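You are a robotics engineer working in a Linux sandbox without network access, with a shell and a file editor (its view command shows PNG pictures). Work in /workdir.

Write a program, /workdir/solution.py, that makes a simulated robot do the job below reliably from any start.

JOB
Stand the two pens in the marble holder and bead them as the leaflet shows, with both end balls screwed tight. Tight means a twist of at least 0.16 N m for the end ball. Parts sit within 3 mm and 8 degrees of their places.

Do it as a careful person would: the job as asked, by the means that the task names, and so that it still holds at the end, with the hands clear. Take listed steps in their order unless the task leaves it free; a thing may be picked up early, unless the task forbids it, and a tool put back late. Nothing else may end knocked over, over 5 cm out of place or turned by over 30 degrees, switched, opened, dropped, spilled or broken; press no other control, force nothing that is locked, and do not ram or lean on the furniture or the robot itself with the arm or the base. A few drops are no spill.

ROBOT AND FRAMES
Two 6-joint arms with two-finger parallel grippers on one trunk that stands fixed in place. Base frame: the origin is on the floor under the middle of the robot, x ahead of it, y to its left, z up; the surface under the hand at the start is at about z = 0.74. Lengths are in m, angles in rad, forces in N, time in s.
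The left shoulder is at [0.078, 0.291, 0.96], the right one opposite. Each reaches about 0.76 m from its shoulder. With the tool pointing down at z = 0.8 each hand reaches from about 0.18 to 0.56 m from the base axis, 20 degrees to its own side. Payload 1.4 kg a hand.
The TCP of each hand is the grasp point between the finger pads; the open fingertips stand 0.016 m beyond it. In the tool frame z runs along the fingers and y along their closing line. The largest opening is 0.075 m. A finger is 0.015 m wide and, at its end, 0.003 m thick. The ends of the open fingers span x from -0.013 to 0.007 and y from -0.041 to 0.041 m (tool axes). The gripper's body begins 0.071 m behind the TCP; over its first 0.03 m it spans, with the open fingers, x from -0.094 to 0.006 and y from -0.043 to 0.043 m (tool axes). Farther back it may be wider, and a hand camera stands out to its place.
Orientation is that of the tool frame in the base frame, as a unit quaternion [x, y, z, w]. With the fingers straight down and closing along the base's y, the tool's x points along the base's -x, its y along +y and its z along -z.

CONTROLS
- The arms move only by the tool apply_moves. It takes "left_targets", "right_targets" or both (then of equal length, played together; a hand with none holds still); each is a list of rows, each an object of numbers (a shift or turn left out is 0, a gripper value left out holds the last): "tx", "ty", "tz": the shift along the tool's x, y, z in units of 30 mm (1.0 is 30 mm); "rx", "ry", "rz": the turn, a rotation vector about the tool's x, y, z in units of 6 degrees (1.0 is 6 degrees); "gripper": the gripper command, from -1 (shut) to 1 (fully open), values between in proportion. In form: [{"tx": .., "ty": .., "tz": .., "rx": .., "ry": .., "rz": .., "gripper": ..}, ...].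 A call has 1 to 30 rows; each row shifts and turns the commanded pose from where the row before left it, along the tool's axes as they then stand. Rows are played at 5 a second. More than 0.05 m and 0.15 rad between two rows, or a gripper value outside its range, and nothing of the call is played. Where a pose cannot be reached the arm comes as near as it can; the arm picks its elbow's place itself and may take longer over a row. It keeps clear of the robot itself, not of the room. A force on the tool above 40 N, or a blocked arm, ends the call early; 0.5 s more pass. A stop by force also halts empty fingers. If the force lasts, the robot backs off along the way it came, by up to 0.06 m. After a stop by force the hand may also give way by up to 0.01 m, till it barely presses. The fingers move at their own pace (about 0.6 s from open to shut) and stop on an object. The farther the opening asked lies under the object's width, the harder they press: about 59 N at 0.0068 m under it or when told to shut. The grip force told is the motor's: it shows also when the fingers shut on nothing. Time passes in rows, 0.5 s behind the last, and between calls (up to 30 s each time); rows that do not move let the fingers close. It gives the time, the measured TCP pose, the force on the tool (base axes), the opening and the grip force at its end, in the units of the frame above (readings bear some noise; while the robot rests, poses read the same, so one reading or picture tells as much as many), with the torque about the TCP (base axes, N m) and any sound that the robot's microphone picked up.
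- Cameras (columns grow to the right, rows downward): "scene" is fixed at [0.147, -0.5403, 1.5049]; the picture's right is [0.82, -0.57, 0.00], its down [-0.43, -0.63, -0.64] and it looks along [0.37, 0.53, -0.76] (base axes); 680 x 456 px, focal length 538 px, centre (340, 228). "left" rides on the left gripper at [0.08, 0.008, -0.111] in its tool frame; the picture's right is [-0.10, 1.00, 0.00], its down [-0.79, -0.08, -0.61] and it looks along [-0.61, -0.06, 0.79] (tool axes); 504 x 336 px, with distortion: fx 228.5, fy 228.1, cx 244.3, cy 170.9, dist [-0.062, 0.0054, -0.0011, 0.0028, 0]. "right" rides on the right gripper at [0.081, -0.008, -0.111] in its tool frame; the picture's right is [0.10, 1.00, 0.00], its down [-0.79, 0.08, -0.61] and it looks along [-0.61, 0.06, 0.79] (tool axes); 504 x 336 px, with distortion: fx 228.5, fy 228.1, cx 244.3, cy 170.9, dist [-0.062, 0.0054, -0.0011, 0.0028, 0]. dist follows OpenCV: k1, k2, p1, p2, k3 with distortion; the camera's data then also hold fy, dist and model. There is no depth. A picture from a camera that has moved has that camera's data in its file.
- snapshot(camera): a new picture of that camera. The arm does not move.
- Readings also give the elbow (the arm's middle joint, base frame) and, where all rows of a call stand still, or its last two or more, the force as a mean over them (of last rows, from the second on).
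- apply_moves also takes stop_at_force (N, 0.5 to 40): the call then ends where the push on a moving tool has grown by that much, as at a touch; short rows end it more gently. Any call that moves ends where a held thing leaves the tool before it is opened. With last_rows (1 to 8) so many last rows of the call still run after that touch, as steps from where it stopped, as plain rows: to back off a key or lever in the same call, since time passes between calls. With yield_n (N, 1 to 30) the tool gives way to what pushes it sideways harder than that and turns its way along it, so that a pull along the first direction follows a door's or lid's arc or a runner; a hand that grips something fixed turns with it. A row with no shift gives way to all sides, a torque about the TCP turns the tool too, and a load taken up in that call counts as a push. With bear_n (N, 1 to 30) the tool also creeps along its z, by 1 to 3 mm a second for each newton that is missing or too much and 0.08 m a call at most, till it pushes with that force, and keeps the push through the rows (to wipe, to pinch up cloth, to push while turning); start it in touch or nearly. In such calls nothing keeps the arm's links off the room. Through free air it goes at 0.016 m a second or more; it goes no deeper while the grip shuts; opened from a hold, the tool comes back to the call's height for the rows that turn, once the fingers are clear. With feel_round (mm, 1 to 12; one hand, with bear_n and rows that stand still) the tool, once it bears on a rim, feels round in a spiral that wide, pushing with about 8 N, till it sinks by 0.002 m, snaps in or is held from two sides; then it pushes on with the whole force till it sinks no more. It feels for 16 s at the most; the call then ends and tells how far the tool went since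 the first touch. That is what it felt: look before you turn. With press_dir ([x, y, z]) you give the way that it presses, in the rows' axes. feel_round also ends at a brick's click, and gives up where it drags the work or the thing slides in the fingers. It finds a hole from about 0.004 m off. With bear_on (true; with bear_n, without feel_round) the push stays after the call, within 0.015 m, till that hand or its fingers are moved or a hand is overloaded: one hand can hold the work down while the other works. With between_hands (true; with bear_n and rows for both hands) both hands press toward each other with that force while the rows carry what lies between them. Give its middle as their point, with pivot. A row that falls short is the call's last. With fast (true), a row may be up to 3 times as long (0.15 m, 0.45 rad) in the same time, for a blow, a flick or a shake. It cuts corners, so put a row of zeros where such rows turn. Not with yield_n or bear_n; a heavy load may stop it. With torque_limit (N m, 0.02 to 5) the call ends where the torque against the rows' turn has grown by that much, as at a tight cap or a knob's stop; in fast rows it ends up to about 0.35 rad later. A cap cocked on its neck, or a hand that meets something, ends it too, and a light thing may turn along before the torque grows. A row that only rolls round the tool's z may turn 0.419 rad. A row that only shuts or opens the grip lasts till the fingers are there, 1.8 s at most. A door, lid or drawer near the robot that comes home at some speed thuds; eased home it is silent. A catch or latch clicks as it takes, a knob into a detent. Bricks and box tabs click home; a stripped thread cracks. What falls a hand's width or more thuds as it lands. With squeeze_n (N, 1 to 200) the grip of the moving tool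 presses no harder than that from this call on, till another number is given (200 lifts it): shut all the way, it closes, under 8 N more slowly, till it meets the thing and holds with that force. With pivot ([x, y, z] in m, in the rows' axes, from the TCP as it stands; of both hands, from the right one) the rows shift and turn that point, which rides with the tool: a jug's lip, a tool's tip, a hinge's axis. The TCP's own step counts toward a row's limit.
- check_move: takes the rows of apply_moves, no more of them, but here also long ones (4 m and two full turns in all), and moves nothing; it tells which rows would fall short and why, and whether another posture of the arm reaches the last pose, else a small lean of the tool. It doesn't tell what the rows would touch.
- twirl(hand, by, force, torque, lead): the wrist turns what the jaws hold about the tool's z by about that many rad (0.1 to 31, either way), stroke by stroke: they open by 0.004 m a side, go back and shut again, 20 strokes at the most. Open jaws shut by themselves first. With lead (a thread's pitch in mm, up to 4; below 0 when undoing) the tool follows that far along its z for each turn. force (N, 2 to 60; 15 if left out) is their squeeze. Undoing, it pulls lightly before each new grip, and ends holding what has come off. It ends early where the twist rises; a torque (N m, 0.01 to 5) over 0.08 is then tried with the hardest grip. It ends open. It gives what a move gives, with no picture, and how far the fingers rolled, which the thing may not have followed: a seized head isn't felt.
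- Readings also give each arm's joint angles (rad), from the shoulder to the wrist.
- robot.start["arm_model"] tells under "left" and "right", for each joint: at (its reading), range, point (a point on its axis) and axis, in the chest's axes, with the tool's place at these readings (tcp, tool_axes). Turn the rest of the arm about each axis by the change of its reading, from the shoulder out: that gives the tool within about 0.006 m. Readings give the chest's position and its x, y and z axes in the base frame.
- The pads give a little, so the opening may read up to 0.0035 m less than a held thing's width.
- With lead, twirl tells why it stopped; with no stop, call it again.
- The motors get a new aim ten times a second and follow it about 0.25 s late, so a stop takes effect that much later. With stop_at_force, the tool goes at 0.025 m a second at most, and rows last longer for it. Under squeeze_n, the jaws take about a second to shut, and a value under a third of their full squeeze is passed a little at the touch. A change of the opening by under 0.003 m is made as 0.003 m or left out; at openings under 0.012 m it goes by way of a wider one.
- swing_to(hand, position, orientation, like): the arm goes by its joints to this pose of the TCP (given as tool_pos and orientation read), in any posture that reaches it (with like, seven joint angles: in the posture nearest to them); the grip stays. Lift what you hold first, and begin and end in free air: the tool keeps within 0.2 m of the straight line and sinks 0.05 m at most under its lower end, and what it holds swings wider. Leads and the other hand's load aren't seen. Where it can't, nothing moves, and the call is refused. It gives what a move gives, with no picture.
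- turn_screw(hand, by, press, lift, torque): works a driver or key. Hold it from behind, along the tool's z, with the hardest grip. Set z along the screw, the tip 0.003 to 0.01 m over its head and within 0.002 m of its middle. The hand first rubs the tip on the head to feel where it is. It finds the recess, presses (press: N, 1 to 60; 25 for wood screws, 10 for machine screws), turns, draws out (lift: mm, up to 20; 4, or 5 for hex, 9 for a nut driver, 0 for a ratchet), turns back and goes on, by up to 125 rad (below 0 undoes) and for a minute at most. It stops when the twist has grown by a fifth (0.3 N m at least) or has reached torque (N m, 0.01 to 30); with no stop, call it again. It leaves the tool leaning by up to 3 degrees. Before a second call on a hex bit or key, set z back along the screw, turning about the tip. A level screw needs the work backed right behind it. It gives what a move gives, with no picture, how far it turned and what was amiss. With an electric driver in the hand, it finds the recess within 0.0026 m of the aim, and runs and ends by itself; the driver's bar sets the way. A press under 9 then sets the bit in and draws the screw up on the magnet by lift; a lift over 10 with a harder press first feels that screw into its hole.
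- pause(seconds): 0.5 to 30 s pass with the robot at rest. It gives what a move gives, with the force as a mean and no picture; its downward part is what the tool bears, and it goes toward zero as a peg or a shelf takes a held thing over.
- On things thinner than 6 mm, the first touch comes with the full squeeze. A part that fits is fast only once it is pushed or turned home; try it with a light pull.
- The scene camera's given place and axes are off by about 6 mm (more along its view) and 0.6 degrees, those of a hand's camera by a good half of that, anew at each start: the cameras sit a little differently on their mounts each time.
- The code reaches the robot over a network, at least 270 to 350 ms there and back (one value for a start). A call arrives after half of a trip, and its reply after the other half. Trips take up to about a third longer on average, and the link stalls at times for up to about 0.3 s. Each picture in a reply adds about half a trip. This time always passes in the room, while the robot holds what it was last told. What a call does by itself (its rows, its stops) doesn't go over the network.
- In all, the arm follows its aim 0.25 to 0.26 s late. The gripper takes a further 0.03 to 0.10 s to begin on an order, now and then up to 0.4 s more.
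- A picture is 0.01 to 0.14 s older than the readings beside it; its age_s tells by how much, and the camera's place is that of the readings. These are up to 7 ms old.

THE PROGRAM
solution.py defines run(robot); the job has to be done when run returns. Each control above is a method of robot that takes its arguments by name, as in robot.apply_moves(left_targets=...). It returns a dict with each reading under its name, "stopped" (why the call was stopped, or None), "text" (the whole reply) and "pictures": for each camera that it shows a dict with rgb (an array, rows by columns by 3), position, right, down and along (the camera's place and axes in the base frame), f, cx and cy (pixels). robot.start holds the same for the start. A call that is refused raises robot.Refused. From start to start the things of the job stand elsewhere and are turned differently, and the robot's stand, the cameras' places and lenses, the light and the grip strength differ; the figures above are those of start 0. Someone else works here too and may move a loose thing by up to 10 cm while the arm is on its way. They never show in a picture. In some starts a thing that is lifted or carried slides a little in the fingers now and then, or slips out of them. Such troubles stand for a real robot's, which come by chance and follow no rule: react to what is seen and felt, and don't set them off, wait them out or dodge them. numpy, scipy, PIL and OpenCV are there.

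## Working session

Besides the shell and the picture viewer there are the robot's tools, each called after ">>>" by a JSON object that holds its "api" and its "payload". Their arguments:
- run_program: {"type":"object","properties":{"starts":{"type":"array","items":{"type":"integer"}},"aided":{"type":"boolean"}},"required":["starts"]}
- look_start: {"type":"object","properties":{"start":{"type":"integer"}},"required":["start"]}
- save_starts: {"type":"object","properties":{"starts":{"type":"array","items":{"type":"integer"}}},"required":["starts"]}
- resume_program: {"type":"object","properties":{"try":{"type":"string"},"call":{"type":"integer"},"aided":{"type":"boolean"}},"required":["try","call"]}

Start 0 reads:
clock: 0.0
left_tool_pos: [0.2857, 0.1718, 1.0187]
left_orientation: [0.002, 1.0, -0.002, -0.001]
left_wrist_force: [0.1, 0.0, 0.3]
left_wrist_torque: [-0.01, 0.0, 0.01]
left_gripper_width: 0.075
left_grasp_force: 0.0
left_joint angles: [0.442, 0.112, 0.0, 1.555, 1.477, 1.566, 0.438]
left_elbow: [0.1049, 0.2789, 1.2219]
right_tool_pos: [0.2674, -0.0558, 0.9791]
right_orientation: [-0.001, 1.0, 0.002, -0.001]
right_wrist_force: [0.3, -0.8, -0.7]
right_wrist_torque: [0.01, -0.01, 0.0]
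right_gripper_width: 0.075
right_grasp_force: 0.0
right_joint angles: [0.77, 0.3, 0.0, 1.482, 1.358, 1.567, 0.768]
right_elbow: [0.1299, -0.2321, 1.2119]
chest position: [0.0, -0.0, 0.9601]
chest axes: [[1.0, -0.0004, 0.0], [0.0004, 1.0, 0.0], [0.0, 0.0, 1.0]]
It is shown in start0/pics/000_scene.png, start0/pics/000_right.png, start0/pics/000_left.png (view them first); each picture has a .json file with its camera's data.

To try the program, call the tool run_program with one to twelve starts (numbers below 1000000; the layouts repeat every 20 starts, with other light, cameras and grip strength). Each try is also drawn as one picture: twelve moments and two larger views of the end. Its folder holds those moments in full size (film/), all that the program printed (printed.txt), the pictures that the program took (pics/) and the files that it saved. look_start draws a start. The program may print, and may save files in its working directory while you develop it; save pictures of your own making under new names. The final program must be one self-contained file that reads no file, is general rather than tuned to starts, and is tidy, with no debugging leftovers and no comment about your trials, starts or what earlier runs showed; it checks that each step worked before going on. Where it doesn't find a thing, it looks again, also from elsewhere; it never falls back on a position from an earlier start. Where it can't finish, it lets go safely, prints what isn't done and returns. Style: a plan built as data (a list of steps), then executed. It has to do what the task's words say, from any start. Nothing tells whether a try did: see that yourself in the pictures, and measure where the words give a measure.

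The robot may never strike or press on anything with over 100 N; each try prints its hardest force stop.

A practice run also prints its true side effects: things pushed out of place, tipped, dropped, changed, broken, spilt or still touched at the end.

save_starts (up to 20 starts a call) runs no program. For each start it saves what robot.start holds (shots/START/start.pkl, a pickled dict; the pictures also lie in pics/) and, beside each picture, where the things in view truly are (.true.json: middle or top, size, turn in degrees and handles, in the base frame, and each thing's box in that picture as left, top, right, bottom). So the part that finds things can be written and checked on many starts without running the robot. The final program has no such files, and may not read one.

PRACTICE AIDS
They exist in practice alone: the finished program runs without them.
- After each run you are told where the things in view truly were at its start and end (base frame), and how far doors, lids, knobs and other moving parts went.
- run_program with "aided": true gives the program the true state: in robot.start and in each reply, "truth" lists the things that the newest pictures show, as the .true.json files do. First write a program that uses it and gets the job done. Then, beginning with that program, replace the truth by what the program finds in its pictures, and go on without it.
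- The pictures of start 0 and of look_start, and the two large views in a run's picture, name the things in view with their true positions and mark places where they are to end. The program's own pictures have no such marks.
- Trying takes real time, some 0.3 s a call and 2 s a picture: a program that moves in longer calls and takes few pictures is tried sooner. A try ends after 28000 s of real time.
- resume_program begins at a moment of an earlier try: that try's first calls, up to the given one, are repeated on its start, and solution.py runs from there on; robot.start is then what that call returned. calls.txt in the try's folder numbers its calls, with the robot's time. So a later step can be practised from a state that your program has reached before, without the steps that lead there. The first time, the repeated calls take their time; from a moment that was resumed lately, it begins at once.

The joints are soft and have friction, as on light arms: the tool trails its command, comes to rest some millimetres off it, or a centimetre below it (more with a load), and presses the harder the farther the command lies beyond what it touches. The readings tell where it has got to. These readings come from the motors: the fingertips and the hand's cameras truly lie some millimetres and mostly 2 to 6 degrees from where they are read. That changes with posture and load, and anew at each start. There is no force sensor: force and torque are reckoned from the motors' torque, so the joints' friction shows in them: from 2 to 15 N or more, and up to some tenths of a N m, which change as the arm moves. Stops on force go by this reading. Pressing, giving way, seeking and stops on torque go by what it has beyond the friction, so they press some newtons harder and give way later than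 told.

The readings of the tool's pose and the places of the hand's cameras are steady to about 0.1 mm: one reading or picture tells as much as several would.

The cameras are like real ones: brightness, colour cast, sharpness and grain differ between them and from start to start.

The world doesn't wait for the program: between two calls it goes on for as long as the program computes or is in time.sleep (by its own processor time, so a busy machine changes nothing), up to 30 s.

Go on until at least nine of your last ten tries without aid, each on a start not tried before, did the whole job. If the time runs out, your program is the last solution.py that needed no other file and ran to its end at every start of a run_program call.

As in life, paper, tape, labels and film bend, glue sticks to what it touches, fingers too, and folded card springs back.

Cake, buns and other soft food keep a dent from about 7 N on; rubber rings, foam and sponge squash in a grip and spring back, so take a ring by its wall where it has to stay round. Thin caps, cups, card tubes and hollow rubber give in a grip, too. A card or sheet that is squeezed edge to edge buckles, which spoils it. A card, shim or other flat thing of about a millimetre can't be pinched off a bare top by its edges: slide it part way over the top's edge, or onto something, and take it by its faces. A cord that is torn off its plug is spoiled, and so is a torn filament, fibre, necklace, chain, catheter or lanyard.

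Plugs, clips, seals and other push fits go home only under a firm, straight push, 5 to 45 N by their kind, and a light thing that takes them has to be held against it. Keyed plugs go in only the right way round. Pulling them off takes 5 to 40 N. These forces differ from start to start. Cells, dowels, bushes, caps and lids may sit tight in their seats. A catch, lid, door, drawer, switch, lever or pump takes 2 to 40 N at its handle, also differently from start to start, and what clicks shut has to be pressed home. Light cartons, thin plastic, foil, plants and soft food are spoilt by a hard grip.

```bash
cd /workdir; ls -laR . | head -50; cat start0/pics/*.json; nproc; free -g; python3 -c "import cv2, numpy, scipy; print(cv2.__version__, numpy.__version__, scipy.__version__)"; python3 --version
```

```text
.:
total 16
drwxr-xr-x  4 agent agent 4096 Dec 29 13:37 .
drwxr-xr-x 22 root  root  4096 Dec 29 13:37 ..
drwxr-xr-x  2 agent agent 4096 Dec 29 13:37 pics
drwxr-xr-x  3 agent agent 4096 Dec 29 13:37 start0

./pics:
total 8
drwxr-xr-x 2 agent agent 4096 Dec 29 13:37 .
drwxr-xr-x 4 agent agent 4096 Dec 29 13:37 ..

./start0:
total 12
drwxr-xr-x 3 agent agent 4096 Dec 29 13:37 .
drwxr-xr-x 4 agent agent 4096 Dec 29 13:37 ..
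drwxr-xr-x 2 agent agent 4096 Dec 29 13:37 pics

./start0/pics:
total 1016
drwxr-xr-x 2 agent agent   4096 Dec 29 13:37 .
drwxr-xr-x 3 agent agent   4096 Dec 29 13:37 ..
-rw-r--r-- 1 agent agent    276 Jan  1  1970 000_left.json
-rw-r--r-- 1 agent agent 243618 Jan  1  1970 000_left.png
-rw-r--r-- 1 agent agent    276 Jan  1  1970 000_right.json
-rw-r--r-- 1 agent agent 261449 Jan  1  1970 000_right.png
-rw-r--r-- 1 agent agent    198 Jan  1  1970 000_scene.json
-rw-r--r-- 1 agent agent 509387 Jan  1  1970 000_scene.png
{"position": [0.2055, 0.1809, 1.1309], "right": [0.1018, 0.9948, -0.0044], "down": [0.7886, -0.0779, 0.61], "along": [0.6064, -0.0655, -0.7925], "f": 228.5, "cx": 244.3, "cy": 170.9, "fy": 228.1, "dist": [-0.062, 0.0054, -0.0011, 0.0028, 0], "model": "radial", "age_s": 0.047}{"position": [0.1882, -0.0639, 1.0908], "right": [-0.0982, 0.9951, 0.0029], "down": [0.788, 0.0759, 0.6108], "along": [0.6077, 0.0623, -0.7917], "f": 228.5, "cx": 244.3, "cy": 170.9, "fy": 228.1, "dist": [-0.062, 0.0054, -0.0011, 0.0028, 0], "model": "radial", "age_s": 0.027}{"position": [0.147, -0.5403, 1.5049], "right": [0.8228, -0.5683, 0.0], "down": [-0.4345, -0.6291, -0.6445], "along": [0.3663, 0.5303, -0.7646], "f": 538.1, "cx": 340.0, "cy": 228.0, "age_s": 0.123}2
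               total        used        free      shared  buff/cache   available
Mem:               3           0           3           0           0           3
Swap:              0           0           0
4.12.0 2.3.5 1.16.1
Python 3.13.15
```

View /workdir/start0/pics/000_scene.png

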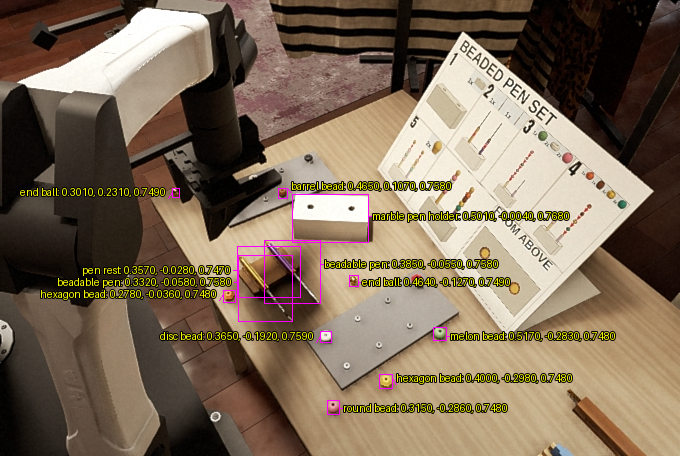

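View /workdir/start0/pics/000_right.png

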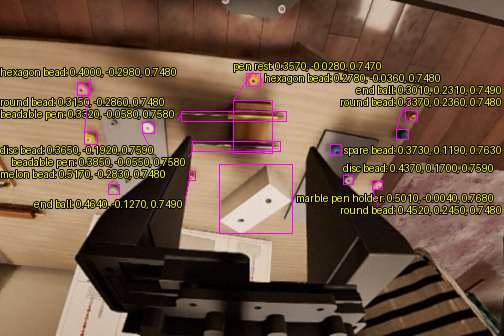

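View /workdir/start0/pics/000_left.png

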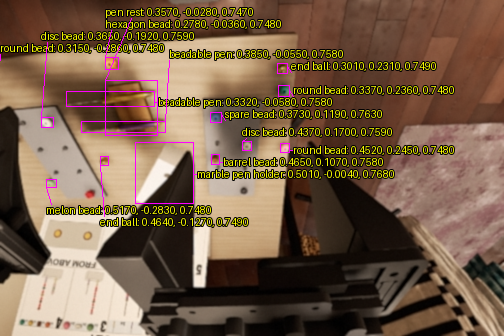

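>>> {"api": "save_starts", "payload": {"starts": [0,1,2,3,4,5,6,7,8,9,10,11,12,13,14,15,16,17,18,19]}}

```text
shots/0: start.pkl, pics/000_scene.true.json, pics/000_right.true.json, pics/000_left.true.json
shots/1: start.pkl, pics/000_scene.true.json, pics/000_right.true.json, pics/000_left.true.json
shots/2: start.pkl, pics/000_scene.true.json, pics/000_right.true.json, pics/000_left.true.json
shots/3: start.pkl, pics/000_scene.true.json, pics/000_right.true.json, pics/000_left.true.json
shots/4: start.pkl, pics/000_scene.true.json, pics/000_right.true.json, pics/000_left.true.json
shots/5: start.pkl, pics/000_scene.true.json, pics/000_right.true.json, pics/000_left.true.json
shots/6: start.pkl, pics/000_scene.true.json, pics/000_right.true.json, pics/000_left.true.json
shots/7: start.pkl, pics/000_scene.true.json, pics/000_right.true.json, pics/000_left.true.json
shots/8: start.pkl, pics/000_scene.true.json, pics/000_right.true.json, pics/000_left.true.json
shots/9: start.pkl, pics/000_scene.true.json, pics/000_right.true.json, pics/000_left.true.json
shots/10: start.pkl, pics/000_scene.true.json, pics/000_right.true.json, pics/000_left.true.json
shots/11: start.pkl, pics/000_scene.true.json, pics/000_right.true.json, pics/000_left.true.json
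shots/12: start.pkl, pics/000_scene.true.json, pics/000_right.true.json, pics/000_left.true.json
shots/13: start.pkl, pics/000_scene.true.json, pics/000_right.true.json, pics/000_left.true.json
shots/14: start.pkl, pics/000_scene.true.json, pics/000_right.true.json, pics/000_left.true.json
shots/15: start.pkl, pics/000_scene.true.json, pics/000_right.true.json, pics/000_left.true.json
shots/16: start.pkl, pics/000_scene.true.json, pics/000_right.true.json, pics/000_left.true.json
shots/17: start.pkl, pics/000_scene.true.json, pics/000_right.true.json, pics/000_left.true.json
shots/18: start.pkl, pics/000_scene.true.json, pics/000_right.true.json, pics/000_left.true.json
shots/19: start.pkl, pics/000_scene.true.json, pics/000_right.true.json, pics/000_left.true.json
```

```bash
cd /workdir; ls -la shots/0 shots/0/pics; cat shots/0/pics/000_scene.true.json; python3 -c "
import pickle
d=pickle.load(open('shots/0/start.pkl','rb'))
for k,v in d.items():
    if k=='pictures':
        for c,p in v.items():
            print(c,{kk:(vv if kk!='rgb' else vv.shape) for kk,vv in p.items()})
    else: print(k,':',v)
"
```

```text
shots/0:
total 1920
drwxr-xr-x  3 agent agent    4096 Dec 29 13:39 .
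drwxr-xr-x 22 agent agent    4096 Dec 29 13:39 ..
drwxr-xr-x  2 agent agent    4096 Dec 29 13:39 pics
-rw-r--r--  1 agent agent 1951258 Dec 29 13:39 start.pkl

shots/0/pics:
total 980
drwxr-xr-x 2 agent agent   4096 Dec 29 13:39 .
drwxr-xr-x 3 agent agent   4096 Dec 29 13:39 ..
-rw-r--r-- 1 agent agent    276 Jan  1  1970 000_left.json
-rw-r--r-- 1 agent agent 217041 Jan  1  1970 000_left.png
-rw-r--r-- 1 agent agent   2732 Jan  1  1970 000_left.true.json
-rw-r--r-- 1 agent agent    276 Jan  1  1970 000_right.json
-rw-r--r-- 1 agent agent 243028 Jan  1  1970 000_right.png
-rw-r--r-- 1 agent agent   2740 Jan  1  1970 000_right.true.json
-rw-r--r-- 1 agent agent    198 Jan  1  1970 000_scene.json
-rw-r--r-- 1 agent agent 506469 Jan  1  1970 000_scene.png
-rw-r--r-- 1 agent agent   2661 Jan  1  1970 000_scene.true.json
{"time_s": 0.0, "things": [{"name": "marble pen holder", "centre": [0.501, -0.004, 0.768], "size": [0.13, 0.06, 0.056], "yaw": 142.0, "tilt": 0, "foot_top_z": [0.74, 0.796], "box": [292, 194, 368, 242]}, {"name": "beadable pen", "centre": [0.332, -0.058, 0.758], "size": [0.011, 0.011, 0.162], "yaw": -176.0, "tilt": 90, "foot_top_z": [0.751, 0.764], "box": [238, 255, 292, 321]}, {"name": "round bead", "centre": [0.315, -0.286, 0.748], "size": [0.018, 0.018, 0.016], "yaw": -178.0, "tilt": 0, "foot_top_z": [0.74, 0.756], "box": [327, 400, 339, 414]}, {"name": "disc bead", "centre": [0.437, 0.17, 0.759], "size": [0.017, 0.017, 0.008], "yaw": -95.0, "tilt": 0, "foot_top_z": [0.755, 0.763]}, {"name": "melon bead", "centre": [0.517, -0.283, 0.748], "size": [0.02, 0.02, 0.016], "yaw": -86.0, "tilt": 0, "foot_top_z": [0.74, 0.756], "box": [433, 327, 446, 340]}, {"name": "disc bead", "centre": [0.365, -0.192, 0.759], "size": [0.017, 0.017, 0.008], "yaw": -90.0, "tilt":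 0, "foot_top_z": [0.755, 0.763], "box": [320, 331, 331, 342]}, {"name": "round bead", "centre": [0.452, 0.245, 0.748], "size": [0.018, 0.018, 0.016], "yaw": 104.0, "tilt": 0, "foot_top_z": [0.74, 0.756]}, {"name": "beadable pen", "centre": [0.385, -0.055, 0.758], "size": [0.011, 0.011, 0.162], "yaw": 4.0, "tilt": 90, "foot_top_z": [0.751, 0.764], "box": [264, 240, 320, 303]}, {"name": "round bead", "centre": [0.337, 0.236, 0.748], "size": [0.018, 0.018, 0.016], "yaw": -97.0, "tilt": 0, "foot_top_z": [0.74, 0.756]}, {"name": "hexagon bead", "centre": [0.4, -0.298, 0.748], "size": [0.02, 0.02, 0.016], "yaw": -143.0, "tilt": 0, "foot_top_z": [0.74, 0.756], "box": [379, 374, 392, 388]}, {"name": "barrel bead", "centre": [0.465, 0.107, 0.758], "size": [0.016, 0.016, 0.016], "yaw": 9.0, "tilt": 0, "foot_top_z": [0.75, 0.766], "box": [278, 188, 287, 198]}, {"name": "hexagon bead", "centre": [0.278, -0.036, 0.748], "size": [0.02, 0.02, 0.016], "yaw": -119.0, "tilt": 0, "foot_top_z": [0.74, 0.756], "box": [223, 290, 235, 302]}, {"name": "end ball", "centre": [0.301, 0.231, 0.749], "size": [0.015, 0.015, 0.018], "yaw": 146.0, "tilt": 0, "foot_top_z": [0.74, 0.758], "box": [172, 188, 179, 197]}, {"name": "end ball", "centre": [0.464, -0.127, 0.749], "size": [0.015, 0.015, 0.018], "yaw": -136.0, "tilt": 0, "foot_top_z": [0.74, 0.758], "box": [349, 275, 358, 286]}, {"name": "pen rest", "centre": [0.357, -0.028, 0.747], "size": [0.056, 0.09, 0.015], "yaw": -87.0, "tilt": 0, "foot_top_z": [0.74, 0.755], "box": [237, 246, 300, 297]}, {"name": "spare bead", "centre": [0.373, 0.119, 0.763], "size": [0.018, 0.018, 0.016], "yaw": -95.0, "tilt": 0, "foot_top_z": [0.755, 0.771]}]}stopped : None
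text : clock: 0.0
left_tool_pos: [0.2857, 0.1718, 1.0187]
left_orientation: [0.002, 1.0, -0.002, -0.001]
left_wrist_force: [0.1, 0.0, 0.3]
left_wrist_torque: [-0.01, 0.0, 0.01]
left_gripper_width: 0.075
left_grasp_force: 0.0
left_joint angles: [0.442, 0.112, 0.0, 1.555, 1.477, 1.566, 0.438]
left_elbow: [0.1049, 0.2789, 1.2219]
right_tool_pos: [0.2674, -0.0558, 0.9791]
right_orientation: [-0.001, 1.0, 0.002, -0.001]
right_wrist_force: [0.3, -0.8, -0.7]
right_wrist_torque: [0.01, -0.01, 0.0]
right_gripper_width: 0.075
right_grasp_force: 0.0
right_joint angles: [0.77, 0.3, 0.0, 1.482, 1.358, 1.567, 0.768]
right_elbow: [0.1299, -0.2321, 1.2119]
chest position: [0.0, -0.0, 0.9601]
chest axes: [[1.0, -0.0004, 0.0], [0.0004, 1.0, 0.0], [0.0, 0.0, 1.0]]
clock : 0.0
left_tool_pos : [0.2857, 0.1718, 1.0187]
left_orientation : [0.002, 1.0, -0.002, -0.001]
left_wrist_force : [0.1, 0.0, 0.3]
left_wrist_torque : [-0.01, 0.0, 0.01]
left_gripper_width : 0.075
left_grasp_force : 0.0
left_joint angles : [0.442, 0.112, 0.0, 1.555, 1.477, 1.566, 0.438]
left_elbow : [0.1049, 0.2789, 1.2219]
right_tool_pos : [0.2674, -0.0558, 0.9791]
right_orientation : [-0.001, 1.0, 0.002, -0.001]
right_wrist_force : [0.3, -0.8, -0.7]
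right_wrist_torque : [0.01, -0.01, 0.0]
right_gripper_width : 0.075
right_grasp_force : 0.0
right_joint angles : [0.77, 0.3, 0.0, 1.482, 1.358, 1.567, 0.768]
right_elbow : [0.1299, -0.2321, 1.2119]
chest position : [0.0, -0.0, 0.9601]
chest axes : [[1.0, -0.0004, 0.0], [0.0004, 1.0, 0.0], [0.0, 0.0, 1.0]]
scene {'position': array([ 0.147 , -0.5403,  1.5049]), 'right': array([ 0.8228, -0.5683,  0.    ]), 'down': array([-0.4345, -0.6291, -0.6445]), 'along': array([ 0.3663,  0.5303, -0.7646]), 'f': 538.1, 'cx': 340.0, 'cy': 228.0, 'age_s': 0.123, 'rgb': (456, 680, 3)}
right {'position': array([ 0.1882, -0.0639,  1.0908]), 'right': array([-0.0982,  0.9951,  0.0029]), 'down': array([0.788 , 0.0759, 0.6108]), 'along': array([ 0.6077,  0.0623, -0.7917]), 'f': 228.5, 'cx': 244.3, 'cy': 170.9, 'fy': 228.1, 'dist': array([-0.062 ,  0.0054, -0.0011,  0.0028,  0.    ]), 'model': 'radial', 'age_s': 0.027, 'rgb': (336, 504, 3)}
left {'position': array([0.2055, 0.1809, 1.1309]), 'right': array([ 0.1018,  0.9948, -0.0044]), 'down': array([ 0.7886, -0.0779,  0.61  ]), 'along': array([ 0.6064, -0.0655, -0.7925]), 'f': 228.5, 'cx': 244.3, 'cy': 170.9, 'fy': 228.1, 'dist': array([-0.062 ,  0.0054, -0.0011,  0.0028,  0.    ]), 'model': 'radial', 'age_s': 0.047, 'rgb': (336, 504, 3)}
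arm_model : {'left': {'at': [0.44139, 0.111, 0.0, 1.55422, 1.47672, 1.56643, 0.43773], 'range': [[-2.58309, 3.01942], [-1.53589, 2.05949], [0.0, 0.0], [0.03491, 3.05433], [-1.53589, 1.53589], [0.03491, 3.10669], [-2.05949, 2.05949]], 'point': [[0.06, 0.3, -0.0409], [0.0781, 0.2914, 0.0], [0.0781, 0.2914, 0.0], [0.1045, 0.2789, 0.2624], [0.3302, 0.1723, 0.299], [0.3659, 0.1555, 0.225], [0.3301, 0.1722, 0.1897]], 'axis': [[0.0, 0.0, -1.0], [0.4272, 0.9042, 0.0], [0.0, 0.0, 0.0], [0.4272, 0.9042, 0.0], [0.4272, 0.9042, 0.0], [0.9042, -0.4272, -0.0004], [0.0022, 0.0038, 1.0]], 'slides': [False, False, False, False, False, False, False], 'tcp': [0.2858, 0.1719, 0.0588], 'tool_axes': [[-1.0, 0.0036, 0.0022], [0.0036, 1.0, -0.0038], [-0.0022, -0.0038, -1.0]]}, 'right': {'at': [0.77004, 0.30089, 0.0, 1.48126, 1.35839, 1.56818, 0.76882], 'range': [[-2.58309, 3.01942], [-1.53589, 2.05949], [0.0, 0.0], [0.03491, 3.05433], [-1.53589, 1.53589], [0.03491, 3.10669], [-2.05949, 2.05949]], 'point': [[0.06, -0.3, -0.0409], [0.0743, -0.2861, 0.0], [0.0743, -0.2861, 0.0], [0.1305, -0.2316, 0.2521], [0.3115, -0.0561, 0.2594], [0.3399, -0.0285, 0.1855], [0.3115, -0.0559, 0.1501]], 'axis': [[0.0, 0.0, 1.0], [-0.6962, 0.7178, 0.0], [0.0, 0.0, 0.0], [-0.6962, 0.7178, 0.0], [-0.6962, 0.7178, 0.0], [-0.7178, -0.6962, -0.0012], [-0.001, 0.0027, -1.0]], 'slides': [False, False, False, False, False, False, False], 'tcp': [0.2674, -0.0556, 0.0192], 'tool_axes': [[-1.0, -0.0013, 0.001], [-0.0013, 1.0, 0.0027], [-0.001, 0.0027, -1.0]]}}
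```

```bash
cd /workdir; mkdir -p tmp; python3 -c "
import cv2, numpy as np
im=cv2.imread('shots/0/pics/000_scene.png')
cv2.imwrite('tmp/a.png',cv2.resize(im,None,fx=2,fy=2,interpolation=cv2.INTER_CUBIC))
cv2.imwrite('tmp/b.png',cv2.resize(im[20:320,370:670],None,fx=4,fy=4,interpolation=cv2.INTER_CUBIC))
cv2.imwrite('tmp/c.png',cv2.resize(im[140:430,160:470],None,fx=4,fy=4,interpolation=cv2.INTER_CUBIC))
"
```

```text
(no output)
```

View /workdir/tmp/b.png

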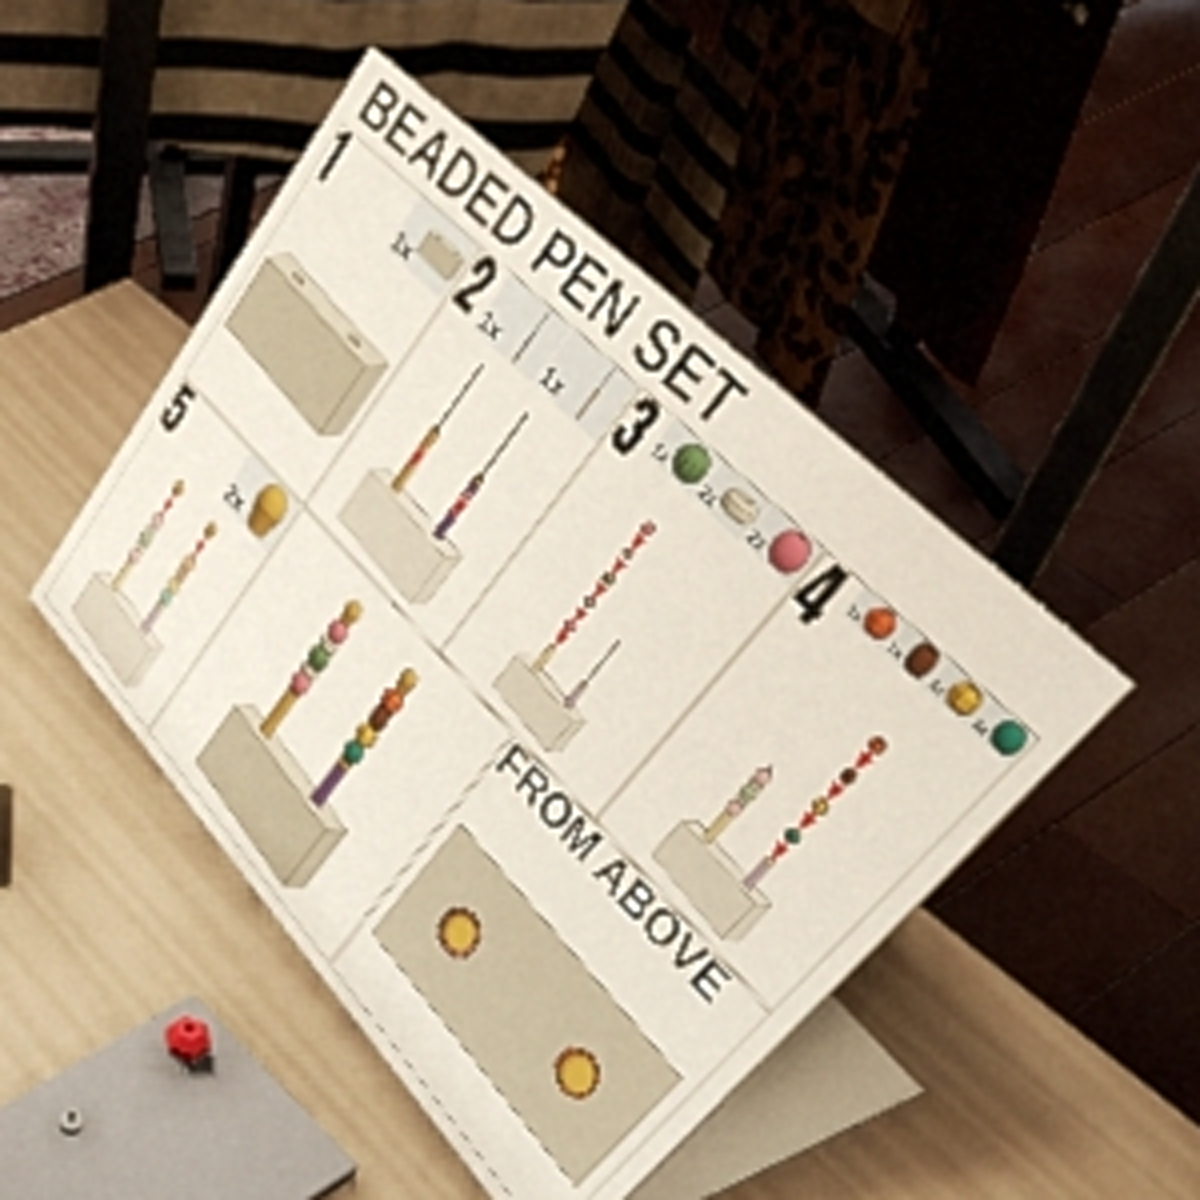

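View /workdir/tmp/c.png

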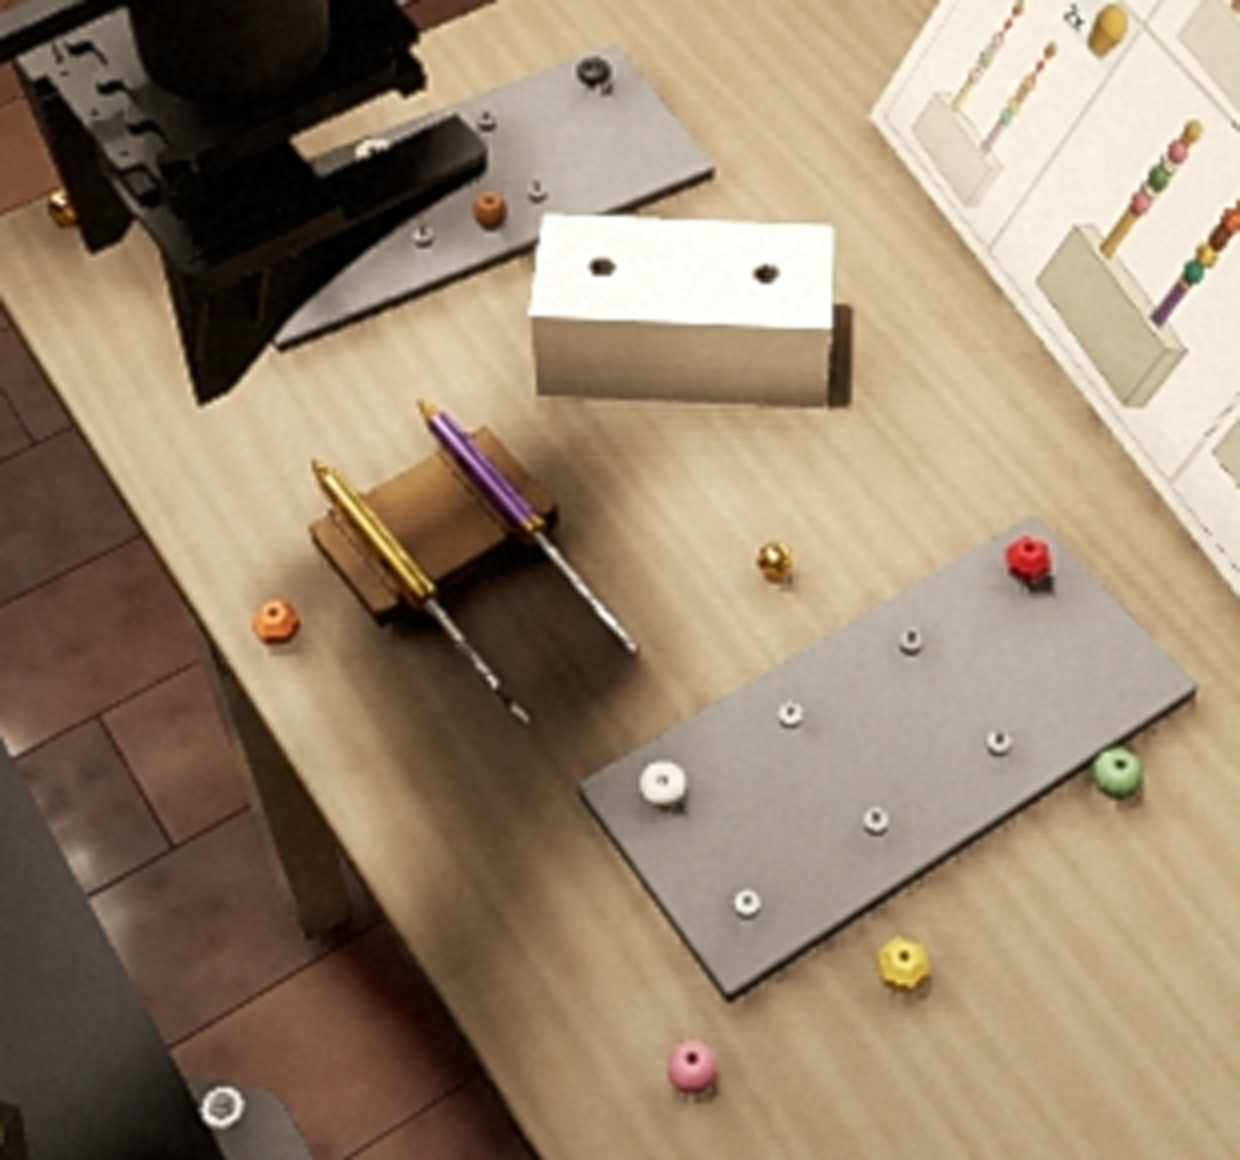

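```bash
cd /workdir; python3 -c "
import cv2, numpy as np
for k in range(5):
    ims=[cv2.imread(f'shots/{i}/pics/000_scene.png') for i in range(4*k,4*k+4)]
    for j,im in enumerate(ims): cv2.putText(im,str(4*k+j),(5,30),0,1,(0,255,0),2)
    cv2.imwrite(f'tmp/m{k}.png',np.vstack([np.hstack(ims[:2]),np.hstack(ims[2:])]))
"
```

```text
(no output)
```

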